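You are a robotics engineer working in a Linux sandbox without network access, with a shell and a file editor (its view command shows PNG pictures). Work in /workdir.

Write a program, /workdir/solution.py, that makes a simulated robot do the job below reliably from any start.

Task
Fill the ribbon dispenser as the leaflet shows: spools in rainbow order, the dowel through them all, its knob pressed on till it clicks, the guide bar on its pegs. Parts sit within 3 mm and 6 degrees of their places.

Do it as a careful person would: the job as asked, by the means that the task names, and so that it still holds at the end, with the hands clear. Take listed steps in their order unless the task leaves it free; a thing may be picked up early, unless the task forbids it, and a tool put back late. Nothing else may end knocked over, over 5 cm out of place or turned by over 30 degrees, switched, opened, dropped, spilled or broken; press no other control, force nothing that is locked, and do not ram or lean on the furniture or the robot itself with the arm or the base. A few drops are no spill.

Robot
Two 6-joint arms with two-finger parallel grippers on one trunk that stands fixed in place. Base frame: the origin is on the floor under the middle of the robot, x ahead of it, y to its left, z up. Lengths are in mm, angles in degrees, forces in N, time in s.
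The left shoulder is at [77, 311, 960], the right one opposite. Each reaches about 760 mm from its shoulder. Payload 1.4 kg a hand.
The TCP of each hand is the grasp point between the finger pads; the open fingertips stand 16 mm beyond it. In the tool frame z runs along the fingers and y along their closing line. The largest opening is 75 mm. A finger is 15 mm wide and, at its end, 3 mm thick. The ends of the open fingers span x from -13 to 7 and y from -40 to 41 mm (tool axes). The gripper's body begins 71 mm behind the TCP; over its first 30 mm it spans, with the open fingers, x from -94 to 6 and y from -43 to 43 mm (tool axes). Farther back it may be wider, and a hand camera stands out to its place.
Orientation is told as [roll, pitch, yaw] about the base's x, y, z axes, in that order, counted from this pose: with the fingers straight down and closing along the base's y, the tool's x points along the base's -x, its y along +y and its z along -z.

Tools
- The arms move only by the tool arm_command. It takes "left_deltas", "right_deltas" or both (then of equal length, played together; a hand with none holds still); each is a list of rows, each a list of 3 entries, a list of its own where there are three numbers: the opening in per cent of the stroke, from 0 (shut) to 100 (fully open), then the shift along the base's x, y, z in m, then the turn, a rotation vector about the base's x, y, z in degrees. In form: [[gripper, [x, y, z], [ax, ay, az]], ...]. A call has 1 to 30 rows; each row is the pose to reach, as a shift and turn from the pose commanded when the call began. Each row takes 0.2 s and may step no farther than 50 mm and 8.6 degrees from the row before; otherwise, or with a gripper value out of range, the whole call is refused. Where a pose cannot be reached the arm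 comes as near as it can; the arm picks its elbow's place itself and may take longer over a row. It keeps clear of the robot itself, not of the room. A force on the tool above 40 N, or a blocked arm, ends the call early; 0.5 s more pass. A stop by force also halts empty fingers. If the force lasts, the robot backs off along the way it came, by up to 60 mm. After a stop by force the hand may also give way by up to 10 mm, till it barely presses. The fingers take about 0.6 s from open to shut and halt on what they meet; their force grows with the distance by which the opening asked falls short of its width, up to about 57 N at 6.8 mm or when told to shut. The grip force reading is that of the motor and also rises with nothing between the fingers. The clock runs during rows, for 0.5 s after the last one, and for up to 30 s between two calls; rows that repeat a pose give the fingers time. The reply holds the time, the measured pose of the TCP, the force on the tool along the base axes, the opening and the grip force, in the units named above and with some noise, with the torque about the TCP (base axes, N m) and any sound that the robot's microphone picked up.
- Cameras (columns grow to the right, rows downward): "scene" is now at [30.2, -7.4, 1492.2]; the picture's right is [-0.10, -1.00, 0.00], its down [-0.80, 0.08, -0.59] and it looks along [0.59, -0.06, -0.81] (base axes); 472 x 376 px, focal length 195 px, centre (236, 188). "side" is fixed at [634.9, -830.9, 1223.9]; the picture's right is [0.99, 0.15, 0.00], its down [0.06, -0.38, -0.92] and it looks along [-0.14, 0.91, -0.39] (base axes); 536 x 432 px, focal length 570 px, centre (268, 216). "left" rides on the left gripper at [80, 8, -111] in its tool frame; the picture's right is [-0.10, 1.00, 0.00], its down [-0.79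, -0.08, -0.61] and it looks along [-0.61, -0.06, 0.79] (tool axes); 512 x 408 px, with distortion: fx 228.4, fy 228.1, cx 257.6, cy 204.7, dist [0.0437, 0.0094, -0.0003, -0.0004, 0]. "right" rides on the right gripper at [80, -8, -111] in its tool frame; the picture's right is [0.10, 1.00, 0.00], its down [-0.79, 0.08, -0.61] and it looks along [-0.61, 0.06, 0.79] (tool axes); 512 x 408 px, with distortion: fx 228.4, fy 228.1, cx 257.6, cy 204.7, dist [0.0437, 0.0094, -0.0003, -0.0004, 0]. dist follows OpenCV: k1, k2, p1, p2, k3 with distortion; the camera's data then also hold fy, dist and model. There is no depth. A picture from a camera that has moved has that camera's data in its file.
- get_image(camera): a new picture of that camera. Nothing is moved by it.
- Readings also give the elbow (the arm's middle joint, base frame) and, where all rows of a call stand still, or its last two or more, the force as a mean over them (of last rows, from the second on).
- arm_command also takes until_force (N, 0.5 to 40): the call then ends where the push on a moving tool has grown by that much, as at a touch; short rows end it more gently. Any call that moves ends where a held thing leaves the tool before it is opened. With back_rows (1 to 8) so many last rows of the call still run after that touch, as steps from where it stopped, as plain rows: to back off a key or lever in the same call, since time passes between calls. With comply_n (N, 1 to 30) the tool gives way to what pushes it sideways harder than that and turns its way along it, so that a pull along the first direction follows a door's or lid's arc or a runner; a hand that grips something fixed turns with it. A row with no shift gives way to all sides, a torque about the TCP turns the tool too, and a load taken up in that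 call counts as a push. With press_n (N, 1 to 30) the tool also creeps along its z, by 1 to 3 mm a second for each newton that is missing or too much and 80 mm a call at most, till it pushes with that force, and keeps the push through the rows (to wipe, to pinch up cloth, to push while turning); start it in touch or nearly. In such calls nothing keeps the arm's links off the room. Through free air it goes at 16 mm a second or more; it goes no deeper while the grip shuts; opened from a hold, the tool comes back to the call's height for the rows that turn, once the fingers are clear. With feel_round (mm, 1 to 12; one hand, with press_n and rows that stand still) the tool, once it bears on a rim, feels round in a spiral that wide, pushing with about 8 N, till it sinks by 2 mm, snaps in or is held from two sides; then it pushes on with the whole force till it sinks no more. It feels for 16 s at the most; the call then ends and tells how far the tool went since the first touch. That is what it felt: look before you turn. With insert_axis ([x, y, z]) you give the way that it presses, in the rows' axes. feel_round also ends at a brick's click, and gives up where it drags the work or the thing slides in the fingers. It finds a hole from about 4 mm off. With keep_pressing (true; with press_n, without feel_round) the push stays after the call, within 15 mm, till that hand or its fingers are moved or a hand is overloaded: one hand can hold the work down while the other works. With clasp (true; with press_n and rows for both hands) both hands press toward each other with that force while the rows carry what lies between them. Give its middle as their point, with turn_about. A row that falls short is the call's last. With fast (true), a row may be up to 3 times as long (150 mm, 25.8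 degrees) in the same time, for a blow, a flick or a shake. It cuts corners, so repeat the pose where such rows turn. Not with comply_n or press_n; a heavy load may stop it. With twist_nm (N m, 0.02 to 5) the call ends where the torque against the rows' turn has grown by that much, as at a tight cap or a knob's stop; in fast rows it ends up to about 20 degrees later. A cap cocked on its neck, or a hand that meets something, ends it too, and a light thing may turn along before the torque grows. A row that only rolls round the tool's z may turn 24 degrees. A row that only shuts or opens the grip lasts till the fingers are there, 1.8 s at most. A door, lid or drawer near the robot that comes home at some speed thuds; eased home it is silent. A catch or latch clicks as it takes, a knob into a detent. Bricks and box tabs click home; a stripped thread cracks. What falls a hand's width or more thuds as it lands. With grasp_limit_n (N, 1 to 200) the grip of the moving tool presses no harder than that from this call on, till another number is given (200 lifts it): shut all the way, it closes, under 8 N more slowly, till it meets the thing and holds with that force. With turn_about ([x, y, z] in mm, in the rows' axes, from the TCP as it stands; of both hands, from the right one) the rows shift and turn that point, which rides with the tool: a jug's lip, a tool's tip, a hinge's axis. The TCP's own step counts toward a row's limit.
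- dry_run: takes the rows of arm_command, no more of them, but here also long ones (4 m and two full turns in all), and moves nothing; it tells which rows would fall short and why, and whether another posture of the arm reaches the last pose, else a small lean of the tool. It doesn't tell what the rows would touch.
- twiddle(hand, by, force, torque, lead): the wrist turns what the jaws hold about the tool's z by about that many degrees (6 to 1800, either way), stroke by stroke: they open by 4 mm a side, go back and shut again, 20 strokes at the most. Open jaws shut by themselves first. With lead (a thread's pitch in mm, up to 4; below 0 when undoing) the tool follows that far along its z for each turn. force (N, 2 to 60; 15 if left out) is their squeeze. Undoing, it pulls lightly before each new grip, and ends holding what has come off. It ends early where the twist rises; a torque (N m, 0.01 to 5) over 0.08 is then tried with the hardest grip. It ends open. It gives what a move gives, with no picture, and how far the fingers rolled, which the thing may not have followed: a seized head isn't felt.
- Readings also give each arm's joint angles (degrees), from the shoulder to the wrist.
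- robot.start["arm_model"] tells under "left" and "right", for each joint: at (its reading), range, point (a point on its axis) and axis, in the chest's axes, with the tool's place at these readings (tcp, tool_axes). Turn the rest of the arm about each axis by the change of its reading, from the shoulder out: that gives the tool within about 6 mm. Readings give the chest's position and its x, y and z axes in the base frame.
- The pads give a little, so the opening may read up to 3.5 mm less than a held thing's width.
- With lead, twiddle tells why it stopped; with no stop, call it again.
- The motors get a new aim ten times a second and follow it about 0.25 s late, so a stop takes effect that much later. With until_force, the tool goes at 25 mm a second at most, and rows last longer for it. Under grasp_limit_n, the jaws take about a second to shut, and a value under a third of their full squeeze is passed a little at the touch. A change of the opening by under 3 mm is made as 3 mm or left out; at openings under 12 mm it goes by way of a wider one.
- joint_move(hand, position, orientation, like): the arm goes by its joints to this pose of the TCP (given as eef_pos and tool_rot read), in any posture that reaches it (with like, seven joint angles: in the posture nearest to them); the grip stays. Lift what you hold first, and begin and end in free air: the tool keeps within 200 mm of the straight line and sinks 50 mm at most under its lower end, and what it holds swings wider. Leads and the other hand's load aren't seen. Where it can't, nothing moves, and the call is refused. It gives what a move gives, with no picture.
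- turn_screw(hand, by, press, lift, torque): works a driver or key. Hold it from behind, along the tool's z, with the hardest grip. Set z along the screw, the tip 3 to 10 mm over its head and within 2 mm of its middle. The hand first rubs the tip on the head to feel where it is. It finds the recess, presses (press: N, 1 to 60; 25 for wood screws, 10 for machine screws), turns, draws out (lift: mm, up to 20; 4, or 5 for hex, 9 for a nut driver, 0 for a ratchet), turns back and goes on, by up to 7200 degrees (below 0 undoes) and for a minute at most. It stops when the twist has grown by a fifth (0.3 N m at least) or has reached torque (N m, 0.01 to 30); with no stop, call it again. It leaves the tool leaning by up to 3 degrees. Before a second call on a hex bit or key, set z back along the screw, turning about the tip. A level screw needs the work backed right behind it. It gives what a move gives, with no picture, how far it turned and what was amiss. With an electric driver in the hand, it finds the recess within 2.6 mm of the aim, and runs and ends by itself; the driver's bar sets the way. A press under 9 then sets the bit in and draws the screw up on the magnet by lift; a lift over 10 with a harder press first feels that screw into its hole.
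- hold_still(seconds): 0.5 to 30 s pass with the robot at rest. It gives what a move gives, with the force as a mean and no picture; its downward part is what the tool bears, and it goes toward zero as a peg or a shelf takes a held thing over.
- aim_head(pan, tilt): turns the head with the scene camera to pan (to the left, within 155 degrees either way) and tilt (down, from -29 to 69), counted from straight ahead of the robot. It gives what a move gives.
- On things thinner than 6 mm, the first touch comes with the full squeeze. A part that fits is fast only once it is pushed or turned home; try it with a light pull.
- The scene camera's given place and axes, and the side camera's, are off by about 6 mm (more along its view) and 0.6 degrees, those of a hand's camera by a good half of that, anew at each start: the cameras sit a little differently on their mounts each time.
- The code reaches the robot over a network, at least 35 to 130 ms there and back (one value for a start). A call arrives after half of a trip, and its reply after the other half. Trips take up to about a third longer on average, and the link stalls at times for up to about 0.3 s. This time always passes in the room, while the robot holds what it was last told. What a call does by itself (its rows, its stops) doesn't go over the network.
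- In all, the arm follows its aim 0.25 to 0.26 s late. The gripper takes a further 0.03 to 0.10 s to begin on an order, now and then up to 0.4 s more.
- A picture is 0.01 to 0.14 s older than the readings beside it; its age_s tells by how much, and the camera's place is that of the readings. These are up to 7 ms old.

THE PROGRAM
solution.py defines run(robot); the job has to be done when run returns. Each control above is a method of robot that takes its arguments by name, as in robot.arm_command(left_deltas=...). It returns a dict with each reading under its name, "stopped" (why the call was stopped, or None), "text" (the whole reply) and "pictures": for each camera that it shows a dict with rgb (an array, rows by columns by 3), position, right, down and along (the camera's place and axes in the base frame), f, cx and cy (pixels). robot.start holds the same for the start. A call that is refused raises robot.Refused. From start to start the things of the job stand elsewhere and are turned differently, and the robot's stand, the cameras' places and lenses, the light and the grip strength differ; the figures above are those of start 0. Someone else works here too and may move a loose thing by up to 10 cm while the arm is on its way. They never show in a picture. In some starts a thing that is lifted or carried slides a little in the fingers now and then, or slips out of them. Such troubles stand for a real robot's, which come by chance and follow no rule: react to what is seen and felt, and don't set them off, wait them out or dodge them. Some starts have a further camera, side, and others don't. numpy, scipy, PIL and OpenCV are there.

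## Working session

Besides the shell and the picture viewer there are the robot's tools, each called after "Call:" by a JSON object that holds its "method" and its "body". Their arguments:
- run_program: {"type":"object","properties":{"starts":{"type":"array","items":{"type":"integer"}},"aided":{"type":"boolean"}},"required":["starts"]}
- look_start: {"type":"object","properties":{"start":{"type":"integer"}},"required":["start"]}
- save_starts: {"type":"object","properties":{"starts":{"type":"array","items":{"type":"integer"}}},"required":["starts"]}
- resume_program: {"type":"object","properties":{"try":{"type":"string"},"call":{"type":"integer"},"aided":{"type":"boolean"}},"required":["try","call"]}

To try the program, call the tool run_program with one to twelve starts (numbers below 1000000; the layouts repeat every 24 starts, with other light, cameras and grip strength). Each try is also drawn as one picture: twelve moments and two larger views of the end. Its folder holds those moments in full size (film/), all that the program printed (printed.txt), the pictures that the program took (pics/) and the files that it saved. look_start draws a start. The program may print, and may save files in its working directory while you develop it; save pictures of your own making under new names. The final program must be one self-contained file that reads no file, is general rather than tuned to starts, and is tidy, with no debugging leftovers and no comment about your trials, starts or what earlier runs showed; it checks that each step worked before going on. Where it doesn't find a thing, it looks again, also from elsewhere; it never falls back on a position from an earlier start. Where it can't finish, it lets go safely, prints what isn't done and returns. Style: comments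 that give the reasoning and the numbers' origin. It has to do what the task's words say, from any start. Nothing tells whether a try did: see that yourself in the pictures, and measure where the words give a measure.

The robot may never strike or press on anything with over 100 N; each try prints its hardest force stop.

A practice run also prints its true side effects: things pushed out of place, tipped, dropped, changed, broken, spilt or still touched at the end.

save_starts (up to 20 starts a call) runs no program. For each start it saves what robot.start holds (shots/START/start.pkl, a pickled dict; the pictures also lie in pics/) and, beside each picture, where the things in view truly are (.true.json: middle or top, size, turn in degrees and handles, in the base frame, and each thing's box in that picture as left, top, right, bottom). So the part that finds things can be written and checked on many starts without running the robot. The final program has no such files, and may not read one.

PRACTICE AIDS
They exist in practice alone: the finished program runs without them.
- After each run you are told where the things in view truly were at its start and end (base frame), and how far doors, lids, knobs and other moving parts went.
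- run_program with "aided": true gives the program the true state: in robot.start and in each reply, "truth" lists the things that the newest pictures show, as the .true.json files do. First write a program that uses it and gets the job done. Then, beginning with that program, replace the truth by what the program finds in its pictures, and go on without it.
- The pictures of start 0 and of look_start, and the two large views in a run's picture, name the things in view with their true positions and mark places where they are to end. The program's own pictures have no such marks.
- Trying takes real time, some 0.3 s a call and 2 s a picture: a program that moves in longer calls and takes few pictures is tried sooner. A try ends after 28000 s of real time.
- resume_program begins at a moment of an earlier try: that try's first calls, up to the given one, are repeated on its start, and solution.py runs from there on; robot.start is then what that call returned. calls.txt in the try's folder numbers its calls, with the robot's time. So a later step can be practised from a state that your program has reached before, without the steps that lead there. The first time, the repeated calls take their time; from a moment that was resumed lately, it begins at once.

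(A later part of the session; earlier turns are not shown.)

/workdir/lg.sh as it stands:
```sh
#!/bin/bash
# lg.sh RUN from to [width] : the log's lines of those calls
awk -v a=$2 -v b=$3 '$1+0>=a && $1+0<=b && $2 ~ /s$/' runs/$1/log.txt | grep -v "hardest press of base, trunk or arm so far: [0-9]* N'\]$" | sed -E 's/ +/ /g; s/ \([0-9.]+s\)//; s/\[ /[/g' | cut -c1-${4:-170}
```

```bash
cd /workdir; ./lg.sh 019_start35 213 262 200 | grep "look#\|viewpoint"; cat v.py | head -30; python3 v.py 019_start35 68,69,70,71,74,75,76,77,78 3 1
```

```text
213 544s look#68 l ('dowel',) cra 0.94/88, gre 0.72/61, blu 0.58/117, pur 0.88/89, bar 0.98/132, dow 0.83/18
217 556s look#69 l ('knob',) MISS knob m:cradle1 m:knob1
217 556s viewpoint l worth 1.47 moves 64 eye [-63.37 -136.12 159.27]
217 556s viewpoint r worth 1.09 moves 151 eye [51.81 -86.6 189.71]
219 560s look#70 l ('cradle',) cra 0.92/141, red 0.95/59, ora 0.78/82 !15, yel 0.63/105 !24, gre 0.62/69, blu 0.78/49, pur 0.76/49, bar 1.00/119 m:knob2
221 566s look#71 l ('knob',) kno 1.00/16
223 572s look#72 l ('knob',) kno 0.80/20
225 574s look#73 l ('knob',) kno 0.53/19
231 586s look#74 l ('cradle',) cra 0.52/69
233 589s look#75 l ('knob',) cra 0.52/61 MISS knob
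233 589s viewpoint r worth 0.69 moves 138 eye [72.67 -227.32 165.51]
235 596s look#76 r ('cradle', 'knob') cra 0.90/102, red 0.72/95, ora 0.77/78, yel 0.75/102, gre 0.78/51 MISS knob
235 596s viewpoint r worth 1.31 moves 0 eye [74.04 -227.55 166.19]
236 596s look#77 r ('cradle', 'knob') cra 0.88/101, red 0.76/92, ora 0.78/82, yel 0.81/108, gre 0.86/59 MISS knob
236 596s viewpoint r worth 1.31 moves 0 eye [74.25 -227.6 166.32]
237 596s look#78 r ('cradle', 'knob') cra 0.86/103, red 0.75/87, ora 0.81/81, yel 0.79/106, gre 0.90/59, dow 0.71/14 MISS knob
239 605s look#79 r ('dowel',) cra 0.96/90, yel 0.59/17, gre 0.85/41, blu 0.87/63, pur 0.91/43, bar 0.97/101, dow 0.97/36
241 609s look#80 r ('dowel',) cra 0.97/91, yel 0.60/15, gre 0.84/49, blu 0.85/61, pur 0.87/53, bar 0.98/106, dow 0.93/30
249 628s look#81 r ('cradle',) cra 0.94/84, gre 0.69/55, blu 0.82/80, pur 0.80/61, bar 0.98/108
250 628s look#82 l ('knob',) cra 0.54/52 MISS knob
252 632s look#83 l ('knob', 'cradle') cra 0.61/54 MISS knob
255 645s look#84 l ('knob', 'cradle') cra 0.64/55 MISS knob m:bar1
256 645s look#85 r ('cradle',) cra 0.94/93 !28, yel 0.79/14, gre 0.75/53, blu 0.83/84, pur 0.83/63, bar 0.99/104 !32
258 649s look#86 l ('knob', 'cradle') cra 0.55/56 MISS knob
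261 662s look#87 l ('knob', 'cradle') cra 0.58/55 MISS knob
262 662s look#88 r ('cradle',) cra 0.93/91, yel 0.53/15, gre 0.77/52, blu 0.85/79, pur 0.81/64, bar 0.97/103
"""v.py run look,look,... [cols] [scale] : overlays of the logged looks"""
from core import *
def looks(run): return pickle.load(open(glob.glob(f'runs/{run}*/looks.pkl')[0],'rb'))
def load(L,when='after'):
    w=World.__new__(World); vars(w).update(copy.deepcopy(L[when]))
    p=Picture(L['hand'],dict(rgb=cv2.imdecode(L['png'],1),f=1,cx=0,cy=0)); p.matrix,p.dist=L['matrix'],L['dist']
    return w,p
def overlay(L,S=2,when='after'):
    w,p=load(L,when); w.develop(p); return draw(w,p,S,False)
if __name__=='__main__':
    LL=looks(sys.argv[1]); ims=[]
    for k in sys.argv[2].split(','):
        raw=k.endswith('r'); k=int(k.rstrip('r'))
        im=cv2.resize(cv2.imdecode(LL[k]['png'],1)[...,::-1],None,fx=2,fy=2,interpolation=cv2.INTER_CUBIC) if raw else overlay(LL[k])
        if len(sys.argv)>5:
            x,y,s=map(int,sys.argv[5].split(',')); im=cv2.resize(im[2*y:2*y+int(1.6*s),2*x:2*x+2*s],(1024,816),interpolation=cv2.INTER_CUBIC)
        im=np.ascontiguousarray(im); cv2.putText(im,str(k),(8,36),0,1.2,(0,255,255),2); ims.append(im)
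    mont(ims,'pics/g.png',int(sys.argv[3]) if len(sys.argv)>3 else 2,float(sys.argv[4]) if len(sys.argv)>4 else 1.5)Traceback (most recent call last):
  File "/workdir/v.py", line 14, in <module>
    im=cv2.resize(cv2.imdecode(LL[k]['png'],1)[...,::-1],None,fx=2,fy=2,interpolation=cv2.INTER_CUBIC) if raw else overlay(LL[k])
                                                                                                                   ~~~~~~~^^^^^^^
  File "/workdir/v.py", line 9, in overlay
    w,p=load(L,when); w.develop(p); return draw(w,p,S,False)
                                           ~~~~^^^^^^^^^^^^^
  File "/workdir/core.py", line 13, in draw
    pts=w.probes(p,n,cam,sc)[0]
        ~~~~~~~~^^^^^^^^^^^^
  File "/workdir/s/d_world.py", line 239, in probes
    place = inv(camera) @ scene[name][1]
                          ~~~~~^^^^^^
KeyError: 'knob'
```

```bash
cd /workdir; ls; wc -l s/*.py; ls runs | tail -20
```

```text
armfit.py
ba.pkl
ba.py
ba2.pkl
build.py
cams.pkl
core.py
crop.py
dev.py
devmodels.py
ed.py
fake.py
kin0.py
layouts.pkl
lg.sh
mkcp.py
mont.py
old
pics
plan.py
res.py
rp.py
runs
s
shots
solution.py
src
start0
t.py
t2.py
t3.py
tab.py
top.py
v.py
walls.pkl
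x
   186 s/a_base.py
   243 s/b_shapes.py
   128 s/c_picture.py
   466 s/d_world.py
   124 s/e_rig.py
   171 s/f_room.py
   191 s/g_grasps.py
   385 s/h_hands.py
   487 s/i_job.py
    13 s/z_run.py
  2394 total
015_start18
016_start18
016_start2
016_start8
017_start18
018_start18
018_start25
018_start30
018_start39
018_start46
018_start8
019_start25
019_start28
019_start29
019_start35
019_start40
019_start43
019_start45
019_start46
019_start47
```

```bash
cd /workdir; cat s/i_job.py
```

```text
# ------------------------------------------------------------------------------------------ job

STEPS = [*RAINBOW, 'dowel', 'knob', 'bar']
# How far the dowel is from home when its tip meets the near end plate, and when the shoulder behind
# the tip meets the near and the far one. The knob meets the tip 12 mm from home, the bar its pegs 9.7.
TIP_MEETS, SHOULDER_MEETS = 196, (184, 10)
SINK = 0.5  # the dowel's play in the end plates' holes


class Job(Hands):
    """The leaflet's steps."""

    def off_home(self, name):
        """How many mm and degrees a part is from its place in the cradle."""
        place = inv(HOMES[name]) @ self.world.between('cradle', name)
        tilt = angle(place[:3, 0] * (1 if name in ('dowel', 'knob') else np.sign(place[0, 0])), X)
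        return norm(place[:3, 3]), max(tilt, angle(place[:3, 2], Z) if name == 'bar' else 0)

    def in_place(self, name):
        """A spool that isn't down in its slot lies on a divider, which is 19 mm higher. A bar that isn't
        on its pegs lies 10 mm higher, or at least as far aside."""
        world = self.world
        if name == 'knob':
            return world.carrier(name) == 'cradle'
        if name not in world.parts or world.misses[name] or world.carrier(name) in SIDE:
            return False
        if name == 'bar' and (world.between('cradle', name) - HOMES[name])[2, 3] > 2.5:
            return False
        return (np.array(self.off_home(name)) < {'spool': (6, 9), 'dowel': (2.5, 4), 'bar': (5, 4)}[kind(name)]).all()

    def seating(self, hand, turning=0):
        """The rating and the best of the load's like poses in the cradle, for the way in which it is held."""
        ratings, seats = self.planner.settings(hand, self.world.load(hand), self.planner.present_grasp(hand), [OTHER[hand]], 2, turning)
        return ratings[0], seats[0]

    def seat_for(self, hand, turning=0):
        rating, seat = self.seating(hand, turning)
        if rating == -np.inf:
            raise Failed(f'the {self.world.load(hand)} can not be put in as it is held')
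        return seat

    def empty_hands(self, but=None):
        """A dowel that is well into the cradle is left there."""
        for hand in SIDE:
            if self.world.load(hand) not in (None, but):
                (self.leave_dowel if self.world.load(hand) == 'dowel' and self.engagement(hand) > 120 else self.set_down)(hand)

    def pick(self, name, putters=tuple(SIDE)):
        """Gets a part into a hand that can put it in, by way of the table if need be. Returns the hand."""
        self.empty_hands(name)
        for _ in range(3):
            hand = self.world.carrier(name)
            if hand not in SIDE:
                hand = self.fetch(name, putters)
            if hand in putters and self.seating(hand)[0] > -np.inf:
                return hand
            self.set_down(hand, putters)
        raise Failed(f'no grasp serves to put the {name} in')

    def carrying(self, hand, place):
        """The tool's pose that brings its load to a pose in the cradle's frame."""
        return self.world.pose('cradle') @ place @ self.world.between(self.world.load(hand), hand)

    def doubt_in_cradle(self, name, point):
        """The covariance of a part's point along the cradle's axes."""
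        world, axes = self.world, self.world.between('cradle', name)[:3, :3]
        return axes @ world.doubt(lambda x: inv(world.pose('cradle', x)) @ world.pose(name, x) @ shift(point)) @ axes.T

    def least_sure(self, name, point):
        """The direction across the dowel's line, in the cradle's axes, along which a part's point is least sure."""
        return np.r_[0, np.linalg.eigh(self.doubt_in_cradle(name, point)[1:, 1:])[1][:, -1]]

    def watch(self, eye, name, point, on_part, on_cradle, busy, anew=False):
        """The idle hand looks at a fit, across the direction in which a point of the part is least sure, or
        anew, across its last line of sight. It stays where it is if that will do, and goes elsewhere if the
        picture tells nothing. Where it has no good view, the busy hand's own camera helps out."""
        world = self.world
        spreads, axes = np.linalg.eigh(self.doubt_in_cradle(name, point))
        axis, weight = axes[:, -1], np.clip(2 * np.sqrt(spreads[-1]) - 0.8, 0, 1.5)
        if anew:
            axis, weight = unit((apply(inv(world.pose('cradle')), world.camera(eye)[:3, 3]) - BORE) * [0, 1, 1]), 2.5
        axis = world.pose('cradle')[:3, :3] @ axis
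        groups = [apply(world.pose(name), on_part), apply(world.pose('cradle'), on_cradle)]
        for staying in (0.45, -0.5, -1):
            def liking(q, rays):
                way = norm(q - world.q[eye])
                return staying * (way < 1 + 20 * (staying < 0)) - way / 800 - weight * (rays @ axis) ** 2

            q, worth = self.viewpoint(eye, groups, 190, liking, busy)
            self.travel(eye, q)
            seen = [self.study(self.rig.picture(hand), ('cradle', name)) for hand in [eye, OTHER[eye]][:1 + (worth < 0.3)]]
            if 'cradle' in set.union(*seen):
                return
        self.confirm('cradle', False)

    # The spools.

    def lay_spool(self, name):
        world, hand = self.world, self.pick(name)
        seat = self.seat_for(hand)
        # On the way down it keeps to the middle between the end plate and its neighbours.
        slot = seat[0, 3]
        walls = [-PLATE[0] - 11.1, PLATE[0] + 11.1] + [HOMES[spool][0, 3] for spool in RAINBOW if self.in_place(spool)]
        aside = sum(min([34] + [side * (wall - slot) for wall in walls if side * (wall - slot) > 0]) * side for side in (-1, 1)) / 2

        def goal(x=aside, z=BORE[2] + 64):
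            return self.carrying(hand, moved(seat, [x, 0, z - seat[2, 3]]))

        self.approach(hand, 'cradle', goal)
        seat = self.seat_for(hand, 0.01)  # now that the grip has been seen
        if norm(turn_of(inv(world.tool(hand)) @ goal())) > 20:
            self.come(hand, goal())
        self.slide(hand, goal(aside, BORE[2] + 25))
        self.look(hand, 'cradle', name)
        if abs(aside) > 1:
            self.slide(hand, goal(0, BORE[2] + 24))
        # Held up more than 13 mm short, it rides on a divider. Lower down it is in its slot, wedged by a
        # degree or two of tilt, and drops home when it is let go.
        for stroke in (5, 8, 0):
            self.slide(hand, goal(0, seat[2, 3]), 8, 30)
            height = world.between('cradle', name)[2, 3]
            if height < BORE[2] + 13:
                break
            if not stroke:
                raise Failed(f'the {name} spool did not go down into its slot')
            self.rub(hand, goal(0, height), 0 * X, -0.5 * Z, stroke * X, (0, 0))
        world.put(name, 'cradle', moved(world.pose(name), (HOMES[name] - world.between('cradle', name))[2, 3] * Z), spread(2, 4))
        world.nudge('cradle', 1, 0.5)
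        self.let_go(hand, world.opening[hand] + 7)
        self.confirm(name, self.look(hand, name))

    # The dowel.

    def dowel_out(self):
        """How far the dowel still has to go."""
        return self.world.between('cradle', 'dowel')[0, 3] - HOMES['dowel'][0, 3]

    def pin_dowel(self):
        """The holes that the dowel has entered leave it only so much play."""
        world, out = self.world, self.dowel_out()
        for x, entered in zip((87, -87), SHOULDER_MEETS):
            def in_hole(state):
                return shift(-BORE) @ inv(world.pose('cradle', state)) @ world.pose('dowel', state) @ shift((x - 102 - out) * X)

            if out < entered + 9:
                world.pin(in_hole, [1000] + [0.5 if out < entered - 2 else 1.2] * 2)

    def watch_dowel(self, hand, seat, to, anew=False):
        """Looks at the dowel from where the idle hand won't be in the way till it is `to` from home.
        Returns how far out it is."""
        world, out = self.world, self.dowel_out()
        outside = np.outer([1, 0.8, 0.4], -np.clip(out + 5, 14, 204) * X) + 5 * seat[2, :3]
        busy = [world.readings_for(hand, self.carrying(hand, moved(seat, at * X))) for at in (out, to)]
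        tops = [[87, 11, 68], [30, 11, 65], [-20, 11, 65]]
        self.watch(OTHER[hand], 'dowel', DOWEL_TIP * X * (out > TIP_MEETS - 3), outside, tops, busy, anew)
        self.pin_dowel()
        return self.dowel_out()

    def start_dowel(self, hand):
        """Puts the tip into the near end plate, where it has 1.5 mm of play all round. If a plain poke misses,
        the fit is looked at from elsewhere, and the tip feels for the hole with less than slides the cradle."""
        world, seat, tip = self.world, self.seat_for(hand), DOWEL_TIP * X

        def goal(out, up=0):
            return self.carrying(hand, moved(seat, [out, 0, up]))

        self.look(hand, 'dowel')
        self.come(hand, goal(230, 30))
        self.look(hand, 'dowel')
        self.watch_dowel(hand, seat, 200)
        for tried in range(4):
            self.slide(hand, goal(TIP_MEETS + 10), 12, 12)
            for looks in range(3):
                self.look(hand, 'dowel')
                self.watch_dowel(hand, seat, 170, tried > 0 and looks == 0)
                if np.trace(self.doubt_in_cradle('dowel', tip)[1:, 1:]) < 0.9 ** 2:
                    break
            self.slide(hand, goal(TIP_MEETS + 5), 4)
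            if tried:
                stroke = apply(turn(90 * (tried - 1) * X), 7 * self.least_sure('dowel', tip))
                self.rub(hand, goal(TIP_MEETS), tip, -0.5 * X, stroke, (0, 1.8, -1.8))
            else:
                self.trim(hand, goal(TIP_MEETS + 5), apply(world.between(hand, 'dowel'), [tip]), 1.5)
            self.slide(hand, goal(TIP_MEETS - 7), 3, 15)
            world.add_doubt('cradle', spread([3, 1.5, 0], [0, 0, 1.5]))
            if self.watch_dowel(hand, seat, 130) < TIP_MEETS - 3:
                return
            world.add_doubt('dowel', spread(0.5, 1))
        raise Failed('the tip did not find the hole')

    def work_in(self, hand, catch, centring):
        """Works the dowel's square shoulder past the edge that it meets at `catch`. The cradle slides at under 1 N,
        so a plain push would only shove it. A sway that dies away leaves the cradle in line with the dowel;
        then a slow nod under a light push finds the height."""
        before, grip = (catch + 2.5 - self.dowel_out()) * X, self.world.between('dowel', hand)[:3, 3]
        sways = [(2, row(before, (-1) ** i * sway * Z)) for i, sway in enumerate(np.arange(2.4, 0.7, -0.2))] * centring
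        nod = [(count, row(before - by * X, tilt * Y, -0.5 * X)) for count, by, tilt in ((4, 2.5, -1.2), (11, 4, 1.2), (11, 5.5, -1.2), (3, 7, 0))]
        rows, start = course(row(), [(2, row(before)), *sways, (2, row(before)), *nod]), self.world.tool(hand)
        for part in np.split(rows, [-29]):
            self.feel(hand, start, grip, part)

    def push_dowel(self, hand, end):
        """Pushes it in by stages till it is `end` from home. After each stage a look tells whether the
        dowel went in or took the cradle along."""
        world, (near, far) = self.world, SHOULDER_MEETS
        seat = HOMES['dowel'] @ turn(twist_of(world.between('cradle', 'dowel'))[3] * X)
        for to, catch in ((near - 6, near), (125, None), (75, None), (26, None), (far + 5, None), (far - 6, far), (0, None)):
            to = max(to, end)
            for tried in itertools.count():
                before = self.dowel_out()
                if before < to + (4.5 if to else 1.5):
                    break
                if tried == 4:
                    if self.engagement(hand) > 120:  # a new grip is free of the twist that may jam it
                        self.leave_dowel(hand)
                    raise Failed(f'the dowel is stuck {before:.0f} mm short')
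                if catch or tried:
                    self.work_in(hand, catch or before, bool(catch))
                else:
                    self.slide(hand, self.carrying(hand, moved(seat, (to or -1) * X)), min(2 + (before - to) / 8, 8), 15)
                world.add_doubt('cradle', spread([2 + (before - to) / 5, 1.5, 0], [0, 0, 1.5]))
                self.watch_dowel(hand, seat, max(to - 60, 0))

    def leave_dowel(self, hand):
        """Let go, it sinks by its play in the holes."""
        world, out = self.world, self.dowel_out()
        world.put('dowel', 'cradle', world.pose('cradle') @ moved(HOMES['dowel'], [out, 0, -SINK]), spread([1.5, 0.3, 0.3], 0.15 if out < 9 else 1))
        self.let_go(hand, world.opening[hand] + 10)
        self.look(hand, 'dowel')

    def take_head(self, hands, then, push=0):
        """Grips the head of the dowel that lies in the cradle, fit for some motions or a push. Returns the hand."""
        world, grasps, options = self.world, GRASPS['dowel'][0], []
        for hand in hands:
            ratings, poses = self.planner.takings(hand, 'dowel', grasps, [OTHER[hand]] * (not push), then, -push * world.pose('cradle')[:3, 0])
            ratings = ratings - grasps.costs
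            options.append((ratings.max(), hand, poses[ratings.argmax()]))
        rating, hand, grasp = max(options, key=lambda option: option[0])
        if rating == -np.inf:
            raise Failed("no grasp for the dowel's head")
        if not push:
            self.park(OTHER[hand])
        self.close_on(hand, 'dowel', grasps.width, grasp)
        self.hold(hand, 'dowel')
        world.nudge('cradle', 1.5, 1.5)
        self.look(hand, 'cradle')
        self.pin_dowel()
        return hand

    def thread_dowel(self, name):
        """Goes on from wherever the dowel is. Where the fingers that brought it would meet the end plate,
        it is left sticking out, and the next round takes it by its head."""
        world, hand = self.world, self.world.carrier(name)
        if hand == 'cradle':
            self.empty_hands()
            self.locate(name)
            hand = self.take_head(SIDE, [(shift(-self.dowel_out() * world.pose('cradle')[:3, 0]), [])])
        elif hand not in SIDE or not self.engagement(hand) or self.dowel_out() > TIP_MEETS - 3:
            hand = self.pick(name)
            self.start_dowel(hand)
        short = self.planner.shortfall(self.planner.present_grasp(hand))[0]
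        self.push_dowel(hand, max(short, 26) if short > 3 else 0)
        self.leave_dowel(hand)

    def swing(self, target):
        """Slides the cradle over the table to a pose, by the dowel's head."""
        world = self.world
        self.empty_hands()
        way = arc(world.pose('cradle'), target, 8)
        if self.planner.bar_in_way(way):
            self.set_down(self.fetch('bar', SIDE), SIDE, way)
        hand = self.take_head(SIDE, [(T @ inv(way[0]), ['cradle']) for T in way[[3, 7]]])
        held = world.between('cradle', hand)
        try:
            # The joints trail by 7 mm under the drag; the hand then goes back to where the cradle has got to.
            self.go(hand, paced(hand, self.path_through(hand, arc(world.pose('cradle'), target, 20) @ held), 8, 2.5), 30)
            self.rig.relax(hand)
        finally:
            T = world.tool(hand) @ inv(held)
            world.put('cradle', 'table', turn(turn_of(T) * Z, [*T[:2, 3], TABLE_Z]), spread([3, 3, 0.05], [0.02, 0.02, 3]))
            self.room.admit('cradle')
            self.look(hand, 'cradle')
            self.leave_dowel(hand)
        self.confirm('cradle', self.inspect('cradle'))

    # The knob.

    def knob_out(self, hand):
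        """How far the knob still has to go on the dowel. Each hand sees how its part stands to the cradle."""
        self.look(hand, 'knob', 'cradle')
        self.look(OTHER[hand], 'cradle')
        return -204 - self.world.between('dowel', 'knob')[0, 3]

    def squeeze(self, hand, force):
        """Both hands push toward each other and ease off again. That takes one call, since an arm that still
        presses hard at a call's end counts as blocked."""
        count, push = int(force / 2) + 2, row(push=force * X)
        self.feel_through(hand, self.world.tool(hand), 10 * X, [(count, push), (2, push), (count // 2 + 1, row())])

    def clicked(self):
        return 'snap' in self.rig.heard or 'click' in self.rig.heard

    def slip_knob_on(self, hand, goal):
        """Once on the tip the knob goes to within 7 mm of home under 3 N and a wobble; off it, it stays 12 mm out."""
        world, phases = self.world, np.arange(16) * np.pi / 4
        wobble = course(row(3 * X, push=1.5 * X), [(16, row(6 * X, push=3 * X)), (3, row(6 * X))])
        wobble[:16, 4:6] = np.linspace(3, 1, 16)[:, None] * np.c_[np.cos(phases), np.sin(phases)]
        for aside in (0, 0, 2.5, -2.5, 4.5, -4.5):
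            self.slide(hand, goal(18), 4, 15)
            self.look(hand, 'knob', 'cradle')
            self.pin_dowel()
            touching = goal(12, 0, aside)
            self.hook(hand, touching, 10 * X, 1.2 * X, -Z)
            self.feel(hand, touching, 10 * X, wobble)
            world.nudge('cradle', 1, 0.5)
            if self.knob_out(hand) < 8.5:
                return
            world.nudge('knob', 1, 2)
        raise Failed('the knob did not find the tip')

    def press_knob(self, name):
        """One hand holds the dowel's head, which would else slide out, and the other presses."""
        world = self.world
        hand, place = self.planner.pressing()
        if not np.allclose(place, world.pose('cradle')):
            self.swing(place)
        if self.dowel_out() > 3.5:
            self.fit('dowel')
        other, seat = OTHER[hand], self.seat_for(self.pick(name, [hand]))

        def goal(out, up=0, aside=0):
            return self.carrying(hand, moved(seat, [-out, aside, up - SINK]))

        self.approach(hand, 'cradle', lambda: goal(40, 25))
        self.slide(hand, goal(26))
        self.look(hand, name)
        for _ in range(3):
            self.watch(other, name, 10 * X, [12 * X, 7 * X + 11 * seat[2, :3]], [[-102, 11, 41], [-87, 11, 68], [-30, 11, 65]], [])
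            if np.trace(self.doubt_in_cradle(name, 10 * X)) < 0.7 ** 2:
                break
        self.take_head([other], [], PRESS)
        try:
            self.look(hand, name)
            self.rig.heard = ''
            self.slip_knob_on(hand, goal)
            for force in (PRESS, 1.25 * PRESS, 1.5 * PRESS):
                if not self.clicked():
                    self.squeeze(hand, force)
            if not self.clicked() and self.knob_out(hand) > 3:
                raise Failed('the knob does not go home')
            world.put(name, 'cradle', world.pose('cradle') @ HOMES[name], spread(1.5, 2))
            self.let_go(hand, 32)
        finally:
            self.withdraw(hand)
            world.nudge('cradle', 2, 1)
            self.look(other, 'cradle')
            self.leave_dowel(other)

    # The bar.

    def hang_bar(self, hand, touching):
        """Its top tilts away from the spools. A rocking that dies away then works both holes down."""
        rocking = [(2, row(-(3 + i / 2) * Z, (-1) ** i * (1 - i / 10) * np.array([3, 0.7, 0.7]), -1.5 * Z)) for i in range(8)]
        self.hook(hand, touching, -10 * Z, -1.2 * Z, Y)
        self.feel(hand, touching, -10 * Z, course(row(2 * (Y - Z), push=-1.5 * Z), rocking + [(3, row(-6 * Z))]))

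    def set_bar(self, name):
        world, hand = self.world, self.pick(name)
        seat, holes = self.seat_for(hand), np.array([[-70, 0, 0], [70, 0, 0]])

        def goal(up, aside=0):
            return self.carrying(hand, moved(seat, [aside, 0, up]))

        def height():
            self.watch(OTHER[hand], name, holes[0], [[x, 0, 10] for x in (-80, -50, 50, 80)], [[x, 11, 68] for x in (-87, 0, 87)],
                       [world.readings_for(hand, goal(0))])
            return (world.between('cradle', name) - HOMES[name])[2, 3]

        self.approach(hand, 'cradle', lambda: goal(60))
        self.slide(hand, goal(16))
        for _ in range(3):
            self.look(hand, name)
            height()
            if np.trace(self.doubt_in_cradle(name, holes[0])) < 0.6 ** 2:
                break
        for aside in (0, 0, 2.5, -2.5, 4, -4):
            self.slide(hand, goal(15), 3, 15)
            self.look(hand, name)
            self.hang_bar(hand, goal(9.7, aside))
            world.nudge('cradle', 2, 1)
            self.look(hand, name)
            if height() < 6.5:
                break
        else:
            raise Failed('the bar did not find its pegs')
        self.slide(hand, goal(-2), 2, 15)
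        world.put(name, 'cradle', world.pose(name), spread(1.5, 2))
        world.nudge('cradle', 2, 1)
        self.let_go(hand, 24)
        self.confirm(name, self.look(hand, name))

    # The whole.

    def stand_back(self):
        for hand in [*SIDE] * 2:
            with contextlib.suppress(Failed):
                if not self.world.load(hand):
                    self.park(hand)

    def persist(self, what, step, done, rounds=8):
        """Repeats a step till it has worked. Each round starts from what is known then, and from
        the third on with the empty hands out of the way."""
        for tried in range(rounds):
            if done():
                return
            if tried > 1:
                self.stand_back()
            try:
                self.locate('cradle')
                step()
            except Failed as why:
                print(f'{what}: {why}')
        if not done():
            raise Failed(f'{what}: given up')

    def fit(self, name):
        def step():
            self.locate(name)
            if not self.in_place(name):
                {'spool': self.lay_spool, 'dowel': self.thread_dowel, 'knob': self.press_knob, 'bar': self.set_bar}[kind(name)](name)

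        self.persist(name, step, lambda: self.in_place(name))
        if name in RAINBOW:
            self.world.put(name, 'cradle', self.world.pose('cradle') @ HOMES[name], spread([0.6, 0.3, 0.3], 1.5))

    def review(self, names):
        """Looks at the parts till each has been seen or missed."""
        while names:
            if not self.inspect(names[len(names) // 2]):
                self.world.misses[names[len(names) // 2]] = 1
            names = [name for name in names if name not in self.seen and not self.world.misses[name]]

    def near(self, place):
        """Whether the cradle is well within the 50 mm and 30 degrees that a thing may end from its place."""
        off = twist_of(inv(place) @ self.world.pose('cradle'))
        return norm(off[:3]) < 35 and norm(off[3:]) < 20

    def begin(self):
        for picture in list(self.rig.pictures.values()):
            self.study(picture)
        self.persist('the parts', lambda: self.search(list(SHAPES)), lambda: all(map(self.world.knows, SHAPES)))

    def fill(self):
        """The dowel will lock the spools in, so they are looked over once more when all six are laid."""
        for name in RAINBOW:
            self.fit(name)
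        with contextlib.suppress(Failed):
            self.review(RAINBOW)
        for name in RAINBOW:
            self.fit(name)

    def close(self):
        stood = self.world.pose('cradle')
        self.fit('dowel')
        self.fit('knob')
        try:
            self.persist('moving the cradle back', lambda: self.swing(stood), lambda: self.near(stood), 3)
        except Failed as why:
            print(why)
        self.fit('bar')

    def retire(self):
        """Puts down what is still held and takes both hands away."""
        for _ in range(2):
            with contextlib.suppress(Failed):
                self.empty_hands()
        for hand in SIDE:
            with contextlib.suppress(Failed):
                if self.world.load(hand):
                    self.lower(hand)
        self.stand_back()

    def report(self):
        undone = [name for name in STEPS if not self.in_place(name)]
        if 'knob' not in undone and not self.clicked():
            undone.append('knob (it is on, but no click was heard)')
        print('Not done: ' + ', '.join(undone) if undone else 'The dispenser is filled.')
```

```bash
cd /workdir; cat s/h_hands.py
```

```text
# ---------------------------------------------------------------------------------------- hands

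# Places on the table within the arms' reach, for keeping track of a search.
SPOTS = np.array([(x, y, TABLE_Z + 20.0) for x in range(120, 800, 30) for y in range(-600, 900, 30)])


# The way out of the cradle for each kind of part, and how far along it the part is free.
EXITS = {'spool': (Z, 58), 'dowel': (X, 202), 'knob': (-X, 15), 'bar': (Z, 13)}


def course(start, legs):
    """Rows on straight legs. A leg is its number of rows and the values at its end."""
    ends = [np.array(end, float) for _, end in [(0, start), *legs]]
    return np.concatenate([np.linspace(a, b, rows + 1)[1:] for (rows, _), a, b in zip(legs, ends, ends[1:])])


def row(by=0 * Z, spin=0 * Z, push=0 * Z):
    return np.hstack([by, spin, push])


class Hands:
    """Moving, looking, gripping and letting go."""

    def __init__(self, robot):
        self.rig = Rig(robot)
        self.world = self.rig.world
        self.room = Room(self.world)
        self.planner = Planner(self.room)
        self.unseen = np.ones(len(SPOTS))
        self.seen = set()  # the parts that the last picture showed

    # Moving.

    def check_grips(self):
        for hand in SIDE:
            if (load := self.world.load(hand)) and self.world.opening[hand] < 3:
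                self.world.lose(load)
                raise Failed(f'the {load} slipped out of the {hand} hand')

    def go(self, hand, path, give=7.0):
        """Follows a path. The arm yields some 5 mm for each newton, so if it comes to rest
        more than `give` mm short, it has met something."""
        give += 12 * (self.rig.adrift[hand] == 3)
        for rows in (path, path[-1:]):
            stopped = self.rig.follow(hand, rows)
            self.check_grips()
            if stopped:
                raise Failed(f'the {hand} hand was stopped ({stopped})')
            short = norm((tool_at(hand, path[-1]) - tool_at(hand, self.world.q[hand]))[:3, 3])
            if short < give:
                return
        self.rig.relax(hand)
        raise Failed(f'the {hand} hand was held up {short:.0f} mm short')

    def path_through(self, hand, poses):
        """The readings for poses that begin at the present one. The joints' slack follows their way."""
        way = self.world.way[hand]
        last = self.rig.ways(hand, self.world.readings_for(hand, poses, way))[-1]
        path = self.world.readings_for(hand, poses, np.linspace(way, last, len(poses)))
        if leeway(path).min() < min(leeway(path[0]), 0) - 1:
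            raise Failed(f'the {hand} hand is at the end of its reach')
        return path

    def slide(self, hand, T, step=12.0, give=7.0):
        """Straight to a pose, by so many mm a row."""
        self.go(hand, paced(hand, self.path_through(hand, line(self.world.tool(hand), T, 12)), step, step / 3), give)

    def engagement(self, hand):
        """How deep the hand's load is in the cradle, on the dowel or on the pegs; 0 if it is free."""
        name = self.world.load(hand)
        if not name:
            return 0
        (axis, free), off = EXITS[kind(name)], (self.world.between('cradle', name) - HOMES[name])[:3, 3]
        return max(free - off @ axis, 0) if norm(np.cross(off, axis)) < 20 else 0

    def free_hands(self):
        return [hand for hand in SIDE if not self.engagement(hand)]

    def withdraw(self, hand):
        """Takes the load back the way it came."""
        world, depth = self.world, self.engagement(hand)
        if depth:
            axis = world.pose('cradle')[:3, :3] @ EXITS[kind(world.load(hand))][0]
            self.slide(hand, moved(world.tool(hand), (depth + 10) * axis), 6, 15)

    def travel(self, hand, q):
        if np.abs(q - self.world.q[hand]).max() > 1.5:
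            self.withdraw(hand)
            self.go(hand, self.room.route(hand, q), 12)

    def come(self, hand, T):
        """To a pose, by whatever way is free."""
        q = self.world.readings_for(hand, T)
        if leeway(q) < -1:
            raise Failed(f'the {hand} hand is at the end of its reach')
        self.travel(hand, q)

    def park(self, hand):
        self.travel(hand, PARKED[hand])

    def trim(self, hand, T, points, within):
        """Brings points of the tool's frame to where the pose T puts them, to within so many mm.
        Where a shake makes it worse, the hand touches something."""
        world, bias, before = self.world, 0, np.inf
        for _ in range(5):
            off = norm(apply(world.tool(hand), points) - apply(T, points)).max()
            if off < within or off > max(before, 2 * within):
                return
            q = world.readings_for(hand, T)
            self.rig.shake(hand, q + bias)
            bias, before = np.clip(bias + 0.5 * (q - world.q[hand]), -0.3, 0.3), off

    def feel(self, hand, zero, point, rows):
        """Moves the load in touch with the work. A row is a shift from the tool's pose `zero`, a turn about a point
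        of the load, and that point's push, all in the cradle's axes. A hand that holds the dowel pushes against it."""
        world, other, axes = self.world, OTHER[hand], self.world.pose('cradle')[:3, :3]
        point, rows = apply(world.between(hand, world.load(hand)), point), rows[[*range(len(rows)), -1]]
        frame, forces = pose(axes, apply(zero, point)), rows[:, 6:] @ axes.T
        pushes = {hand: (self.path_through(hand, frame @ twist(rows[:, :6]) @ inv(frame) @ zero), point, forces)}
        if world.load(other) == 'dowel':
            pushes[other] = np.tile(world.q[other], (len(rows), 1)), world.between(other, 'dowel')[:3, 3], -forces
        self.rig.press(pushes)
        self.check_grips()

    def feel_through(self, hand, zero, point, legs):
        """The same on straight legs from where the hand is."""
        here = (self.world.tool(hand) - zero)[:3, 3] @ self.world.pose('cradle')[:3, :3]
        self.feel(hand, zero, point, course(row(here), legs))

    def rub(self, hand, touching, point, push, stroke, asides):
        """Draws a point of the load to and fro over a hole under a light push, each stroke so many mm aside.
        At the tool's pose `touching` it would just enter."""
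        side = unit(np.cross(push, stroke))
        ends = [end * (-1) ** i * stroke + aside * side for i, aside in enumerate(asides) for end in (-1, 1)]
        self.feel_through(hand, touching, point, [(count, row(end, push=push)) for count, end in zip([4, 6, 1, 6, 1, 6], ends)] + [(3, row(push=push))])

    def hook(self, hand, touching, point, push, drag):
        """Puts the load's hole over a pin that it fits closely. Tilted, the hole's rim is drawn onto the pin,
        catches there and centres itself from up to 3 mm aside; then the load is set straight."""
        world, ahead = self.world, unit(push)
        frame = pose(world.pose('cradle')[:3, :3], apply(touching @ world.between(hand, world.load(hand)), point))
        tilts = np.outer([15, 12, 9, 6], np.cross(ahead, drag))
        room = leeway(world.readings_for(hand, frame @ turn(tilts, -4 * ahead) @ inv(frame) @ touching))
        tilt = tilts[np.argmax(np.minimum(room, 2))]
        caught = row(ahead + 4 * drag, tilt, push)
        self.feel_through(hand, touching, point, [(5, row(-4 * ahead - 4 * drag, tilt)), (4, row(-4 * drag, tilt, push)), (1, row(-4 * drag, tilt, push)),
                                                  (8, caught), (2, caught), (7, row(2 * ahead + 2 * drag, push=1.25 * push))])

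    # Looking.

    def study(self, picture, wanted=()):
        world = self.world
        self.seen = seen = world.study(picture, wanted)
        if sum(world.carrier(name) == 'cradle' for name in seen) > 2:  # the spools in it tell where it is
            seen.add('cradle')
            world.misses['cradle'] = 0
        if 'cradle' in seen and world.carrier('dowel') == 'cradle':  # and it tells where the hidden dowel is
            seen.add('dowel')
        for name in seen:
            if world.carrier(name) == 'table':
                self.room.admit(name)
        spots = apply(inv(world.camera(picture.hand)), SPOTS)
        self.unseen *= 1 - 0.7 * (picture.sees(spots) & (norm(spots) < 550))
        return seen

    def look(self, hand, *wanted):
        """Takes a picture, and tells whether it shows all that is wanted."""
        return set(wanted) <= self.study(self.rig.picture(hand), wanted)

    def in_view(self, hand, q, points):
        """For each posture and point: is the point in the clear part of the picture, and how far is it?"""
        sights = apply(inv(self.world.tool(hand, q=q)), points) - LENS[hand][:3, 3]
        slopes = sights[..., :2] / np.maximum(sights[..., 2:], 1)
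        return (slopes[..., 0] < 0) & (slopes[..., 0] > -0.62) & (np.abs(slopes[..., 1]) < 0.9), norm(sights)

    def search(self, names):
        """Looks over the table till the parts are found: first around where they were, or near the others."""
        world = self.world
        self.unseen[:] = np.maximum(self.unseen, 0.5 * any(name in world.parts for name in names))
        for turn_ in range(16):
            missing = [name for name in names if not world.knows(name)]
            if not missing:
                return
            lost = [name for name in missing if name in world.parts]
            hints = [world.pose(name)[:2, 3] for name in lost or world.parts] or [(450, 100)]
            near = np.exp(-0.5 * (norm(SPOTS[:, None, :2] - hints).min(1) / (70 + 15 * turn_ if lost else 170)) ** 2)
            weights, options = self.unseen ** 2 * (near + 0.002), []
            for hand, target in itertools.product(self.free_hands(), world.random.choice(SPOTS, 4, p=weights / weights.sum())):
                q = self.room.views(hand, target, 260, 420)
                q = q[self.room.clearance_at(hand, q) > 25] if len(q) else q
                if len(q):
                    T = world.tool(hand, q=q)
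                    clear, far = self.in_view(hand, q, SPOTS)
                    # Steep views part the spools of a row best. The unknown is kept 110 mm below the gripper.
                    steep = np.clip((T[:, 2, 3:] - TABLE_Z + 100) / far - 0.45, 0, 0.35)
                    centres, radii = self.room.balls(hand, T, STROKE, self.room.held(hand))
                    gain = (clear * (far < 520) * steep) @ weights * ((centres[..., 2] - radii).min(1) > TABLE_Z + 110)
                    gain *= (0.4 if world.load(hand) else 1) / (1 + norm(q - world.q[hand]) / 300)
                    options.append((gain.max(), hand, q[gain.argmax()]))
            gain, hand, q = max(options, key=lambda option: option[0], default=(0, None, None))
            if gain > 0:
                self.travel(hand, q)
                self.look(hand, *(missing if turn_ > 7 else lost))
        missing = [name for name in names if not world.knows(name)]
        if missing:
            raise Failed('not found: ' + ', '.join(missing))

    def viewpoint(self, hand, groups, near, liking, busy=()):
        """The posture with the freest sight of some groups of points, and its worth, to which liking(q, rays)
        adds. It keeps clear of the other arm's coming postures, `busy`."""
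        world, other, points = self.world, OTHER[hand], np.vstack(groups)
        rooms = [self.room] + [self.room.supposing(other, posture) for posture in busy]
        scene = {name: entry for name, entry in world.scene().items() if name != hand}

        def best_of(q, count):
            eyes = apply(world.tool(hand, q=q), LENS[hand][:3, 3])
            clear, distance = self.in_view(hand, q, points)
            for i, point in enumerate(points):
                rays, arm = unit(eyes - point), arm_balls(other, world.q[other]) - point
                reach = np.clip(rays @ arm.T, 0, distance[:, i, None])
                clear[:, i] &= cast(point + 4 * rays.mean(0), rays, scene)[0] > distance[:, i] - 10
                clear[:, i] &= norm(reach[..., None] * rays[:, None] - arm).min(1) > ARM_RADIUS
            shares = [group.mean(1) for group in np.split(clear, np.cumsum([len(group) for group in groups[:-1]], dtype=int), 1)]
            # From under 35 degrees the parts stand against things that have no model, not against the mat.
            rays = unit(points.mean(0) - eyes)
            worth = np.mean(shares, 0) + 0.5 * np.min(shares, 0) - np.abs(distance.mean(1) - near) / 500
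            worth += liking(q, rays) - 5 * np.maximum(rays[:, 2] + 0.57, 0) - 0.3 * np.maximum(3 - leeway(q), 0)
            rated = np.full(len(q), -np.inf)  # clearance is slow to reckon, so only for those that may still win
            for some in np.array_split(np.argsort(-worth), len(q) // 60 + 1):
                if worth[some[0]] > rated.max():
                    rated[some] = worth[some] - sum(0.1 * np.maximum(24 - room.clearance_at(hand, q[some]), 0) for room in rooms)
            order = np.argsort(-rated)[:count]
            return q[order], rated[order]

        q, worth = best_of(np.vstack([world.q[hand], PARKED[hand], self.room.views(hand, points.mean(0), near - 30, near + 170)]), 8)
        for degrees in (8, 4):
            q, worth = best_of(np.vstack([q, q.repeat(40, 0) + world.random.normal(0, degrees, (40 * len(q), 6))]), 5)
        return q[0], worth[0]

    def inspect(self, name, hand=None, like=None):
        """Looks closely at a part, if possible from a posture like the given one. Tells whether it was seen."""
        world, options = self.world, []
        points = np.array([world.pose(name)[:3, 3]]) + (45 * Z if name == 'cradle' else 0)
        for hand in [hand] if hand else self.free_hands():
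            near = world.q[hand] if like is None else like
            q, worth = self.viewpoint(hand, [points], 220, lambda q, rays: -norm(q - near) / 200 - 0.4 * rays[:, 2])
            options.append((worth - 0.4 * bool(world.load(hand)), hand, q))
        _, hand, q = max(options, key=lambda option: option[0])
        self.travel(hand, q)
        return self.look(hand, name)

    def locate(self, name):
        """Makes sure of a part that was missed: by a closer look, or else by a search."""
        world = self.world
        if world.misses[name] == 1 and world.carrier(name) not in SIDE and not self.inspect(name):
            world.lose(name)
        self.search([name])

    def approach(self, hand, name, goal):
        """To the pose goal(), which depends on a part, and a look at that part. If the arm's errors there are
        still unsure by over 3 mm, it first looks from further off."""
        world = self.world
        q = world.readings_for(hand, goal())
        if np.trace(world.doubt(lambda x: inv(world.tool(hand, x, q)) @ world.pose(name, x))) > 4 ** 2:
            self.confirm(name, self.inspect(name, hand, q))
        self.come(hand, goal())
        self.confirm(name, self.look(hand, name))

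    def confirm(self, name, seen):
        if not seen:
            self.world.misses[name] += 1
            raise Failed(f'the {name} was not seen where it was expected')

    # Gripping.

    def close_on(self, hand, name, width, grasp):
        """Grips a part; `grasp` is the tool's pose in the part's frame."""
        world, rig = self.world, self.rig

        def goal(back=50):
            return world.pose(name) @ grasp @ shift(-back * Z)

        def gap(opening):
            return self.room.clearance(hand, np.array([goal(back) for back in (0, 20, 50)]), opening, None, [name], 6.0).min()

        openings = [min(width + extra, STROKE) for extra in (22, 16, 12, 9, 6)]
        rig.grip[hand] = max(openings, key=lambda opening: min(gap(opening), (opening - width) / 2))
        self.approach(hand, name, goal)
        try:
            for back in (22, 0):
                off = twist_of(inv(world.tool(hand)) @ goal(back + 25))
                if norm(off[:3]) > 15 or norm(off[3:]) > 10 or gap(width + 6) < -0.5:
                    raise Failed(f'the {name} lies otherwise than planned')
                self.slide(hand, goal(back))
                if back:
                    self.look(hand, name)
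            self.trim(hand, goal(0), np.zeros((1, 3)), 3)
            if abs(rig.set_grip(hand, 0) - width + 1.5) > 3.5:
                raise Failed(f'the fingers shut to {world.opening[hand]:.0f} mm on the {name}')
        except Failed:
            world.nudge(name, 5, 8)
            self.let_go(hand, rig.grip[hand] or width + 8)
            raise

    def hold(self, hand, name):
        """From now on the part rides on the hand. The pads have centred it and turned it parallel to them."""
        world = self.world
        place = world.between(hand, name)
        if name == 'bar':
            across = np.cross(place[:3, 1], Y) * np.sign(place[1, 1])
        else:
            across = np.cross(place[:3, 0], place[:3, 0] * [1, 0, 1])
        pinch = apply(place, (inv(place)[:3, 3] @ X) * X)
        place = shift(pinch * [1, 0, 1]) @ turn(np.degrees(across)) @ shift(-pinch) @ place
        lever = np.eye(6)
        lever[:3, 3:] = np.radians(np.cross(np.eye(3), place[:3, 3] - pinch * [1, 0, 1])).T
        world.put(name, hand, world.tool(hand) @ place, along(place, lever @ spread([1.5, 0.3, 1.5], [0.6, 2, 0.6]) @ lever.T))

    def get_clear(self, hand, first):
        """Moves by a short first leg, which frees the hand, and then on by 33 mm: in the same direction
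        if there is room and reach for that, else up and aside."""
        world, start = self.world, self.world.tool(hand)
        free = moved(start, first)
        onward = [33 * unit(first), 33 * Z, *(33 * Z + 30 * turns(Z, range(0, 360, 45))[:, :3, 0])]

        def ease(way):
            q = world.readings_for(hand, way[4:])
            return min(self.room.clearance_at(hand, q).min(), leeway(q).min(), 2)

        way = max((np.vstack([line(start, free, 3), line(free, moved(free, by), 8)]) for by in onward), key=ease)
        self.go(hand, paced(hand, self.path_through(hand, way), 12, 4), 9)

    def take(self, hand, name, width, grasp):
        self.close_on(hand, name, width, grasp)
        self.hold(hand, name)
        self.get_clear(hand, 12 * Z)

    def let_go(self, hand, opening):
        self.rig.set_grip(hand, opening)
        self.get_clear(hand, -15 * self.world.tool(hand)[:3, 2])

    def fetch(self, name, putters):
        """Takes a part, if possible so that one of the putters can put it in. Returns the hand."""
        self.locate(name)
        for ease in (0, 2):
            rating, hand, width, grasp = self.planner.best_grasp(name, putters, ease)
            if rating > -np.inf:
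                break
        else:
            self.world.misses[name] = 1
            raise Failed(f'no grasp for the {name}')
        self.park(OTHER[hand])
        self.take(hand, name, width, grasp)
        return hand

    def set_down(self, hand, putters=tuple(SIDE), berths=()):
        """Puts the load down for a while."""
        world, name = self.world, self.world.load(hand)
        self.withdraw(hand)
        self.look(hand, name)
        place = self.planner.resting_place(hand, putters, berths)

        def goal(up):
            return moved(place, up * Z) @ world.between(name, hand)

        if OTHER[hand] in self.free_hands():
            self.park(OTHER[hand])
        self.come(hand, goal(45))
        self.look(hand, name)
        self.slide(hand, goal(12))
        self.slide(hand, goal(-1), 4, 12)
        world.put(name, 'table', moved(world.pose(name), (place - world.pose(name))[2, 3] * Z), along(place, spread([3, 3, 0.5], [1, 1, 4])))
        self.let_go(hand, world.opening[hand] + 8)
        self.confirm(name, self.look(hand, name))

    def lower(self, hand):
        """Where no good place for the load is found, it is let go on whatever lies below it."""
        world, name = self.world, self.world.load(hand)
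        if not self.engagement(hand):
            height = apply(world.pose(name), SHAPES[name].corners)[:, 2].min() - TABLE_Z
            with contextlib.suppress(Failed):
                self.slide(hand, moved(world.tool(hand), -height * Z), 8)
        world.lose(name)
        self.let_go(hand, world.opening[hand] + 8)
```

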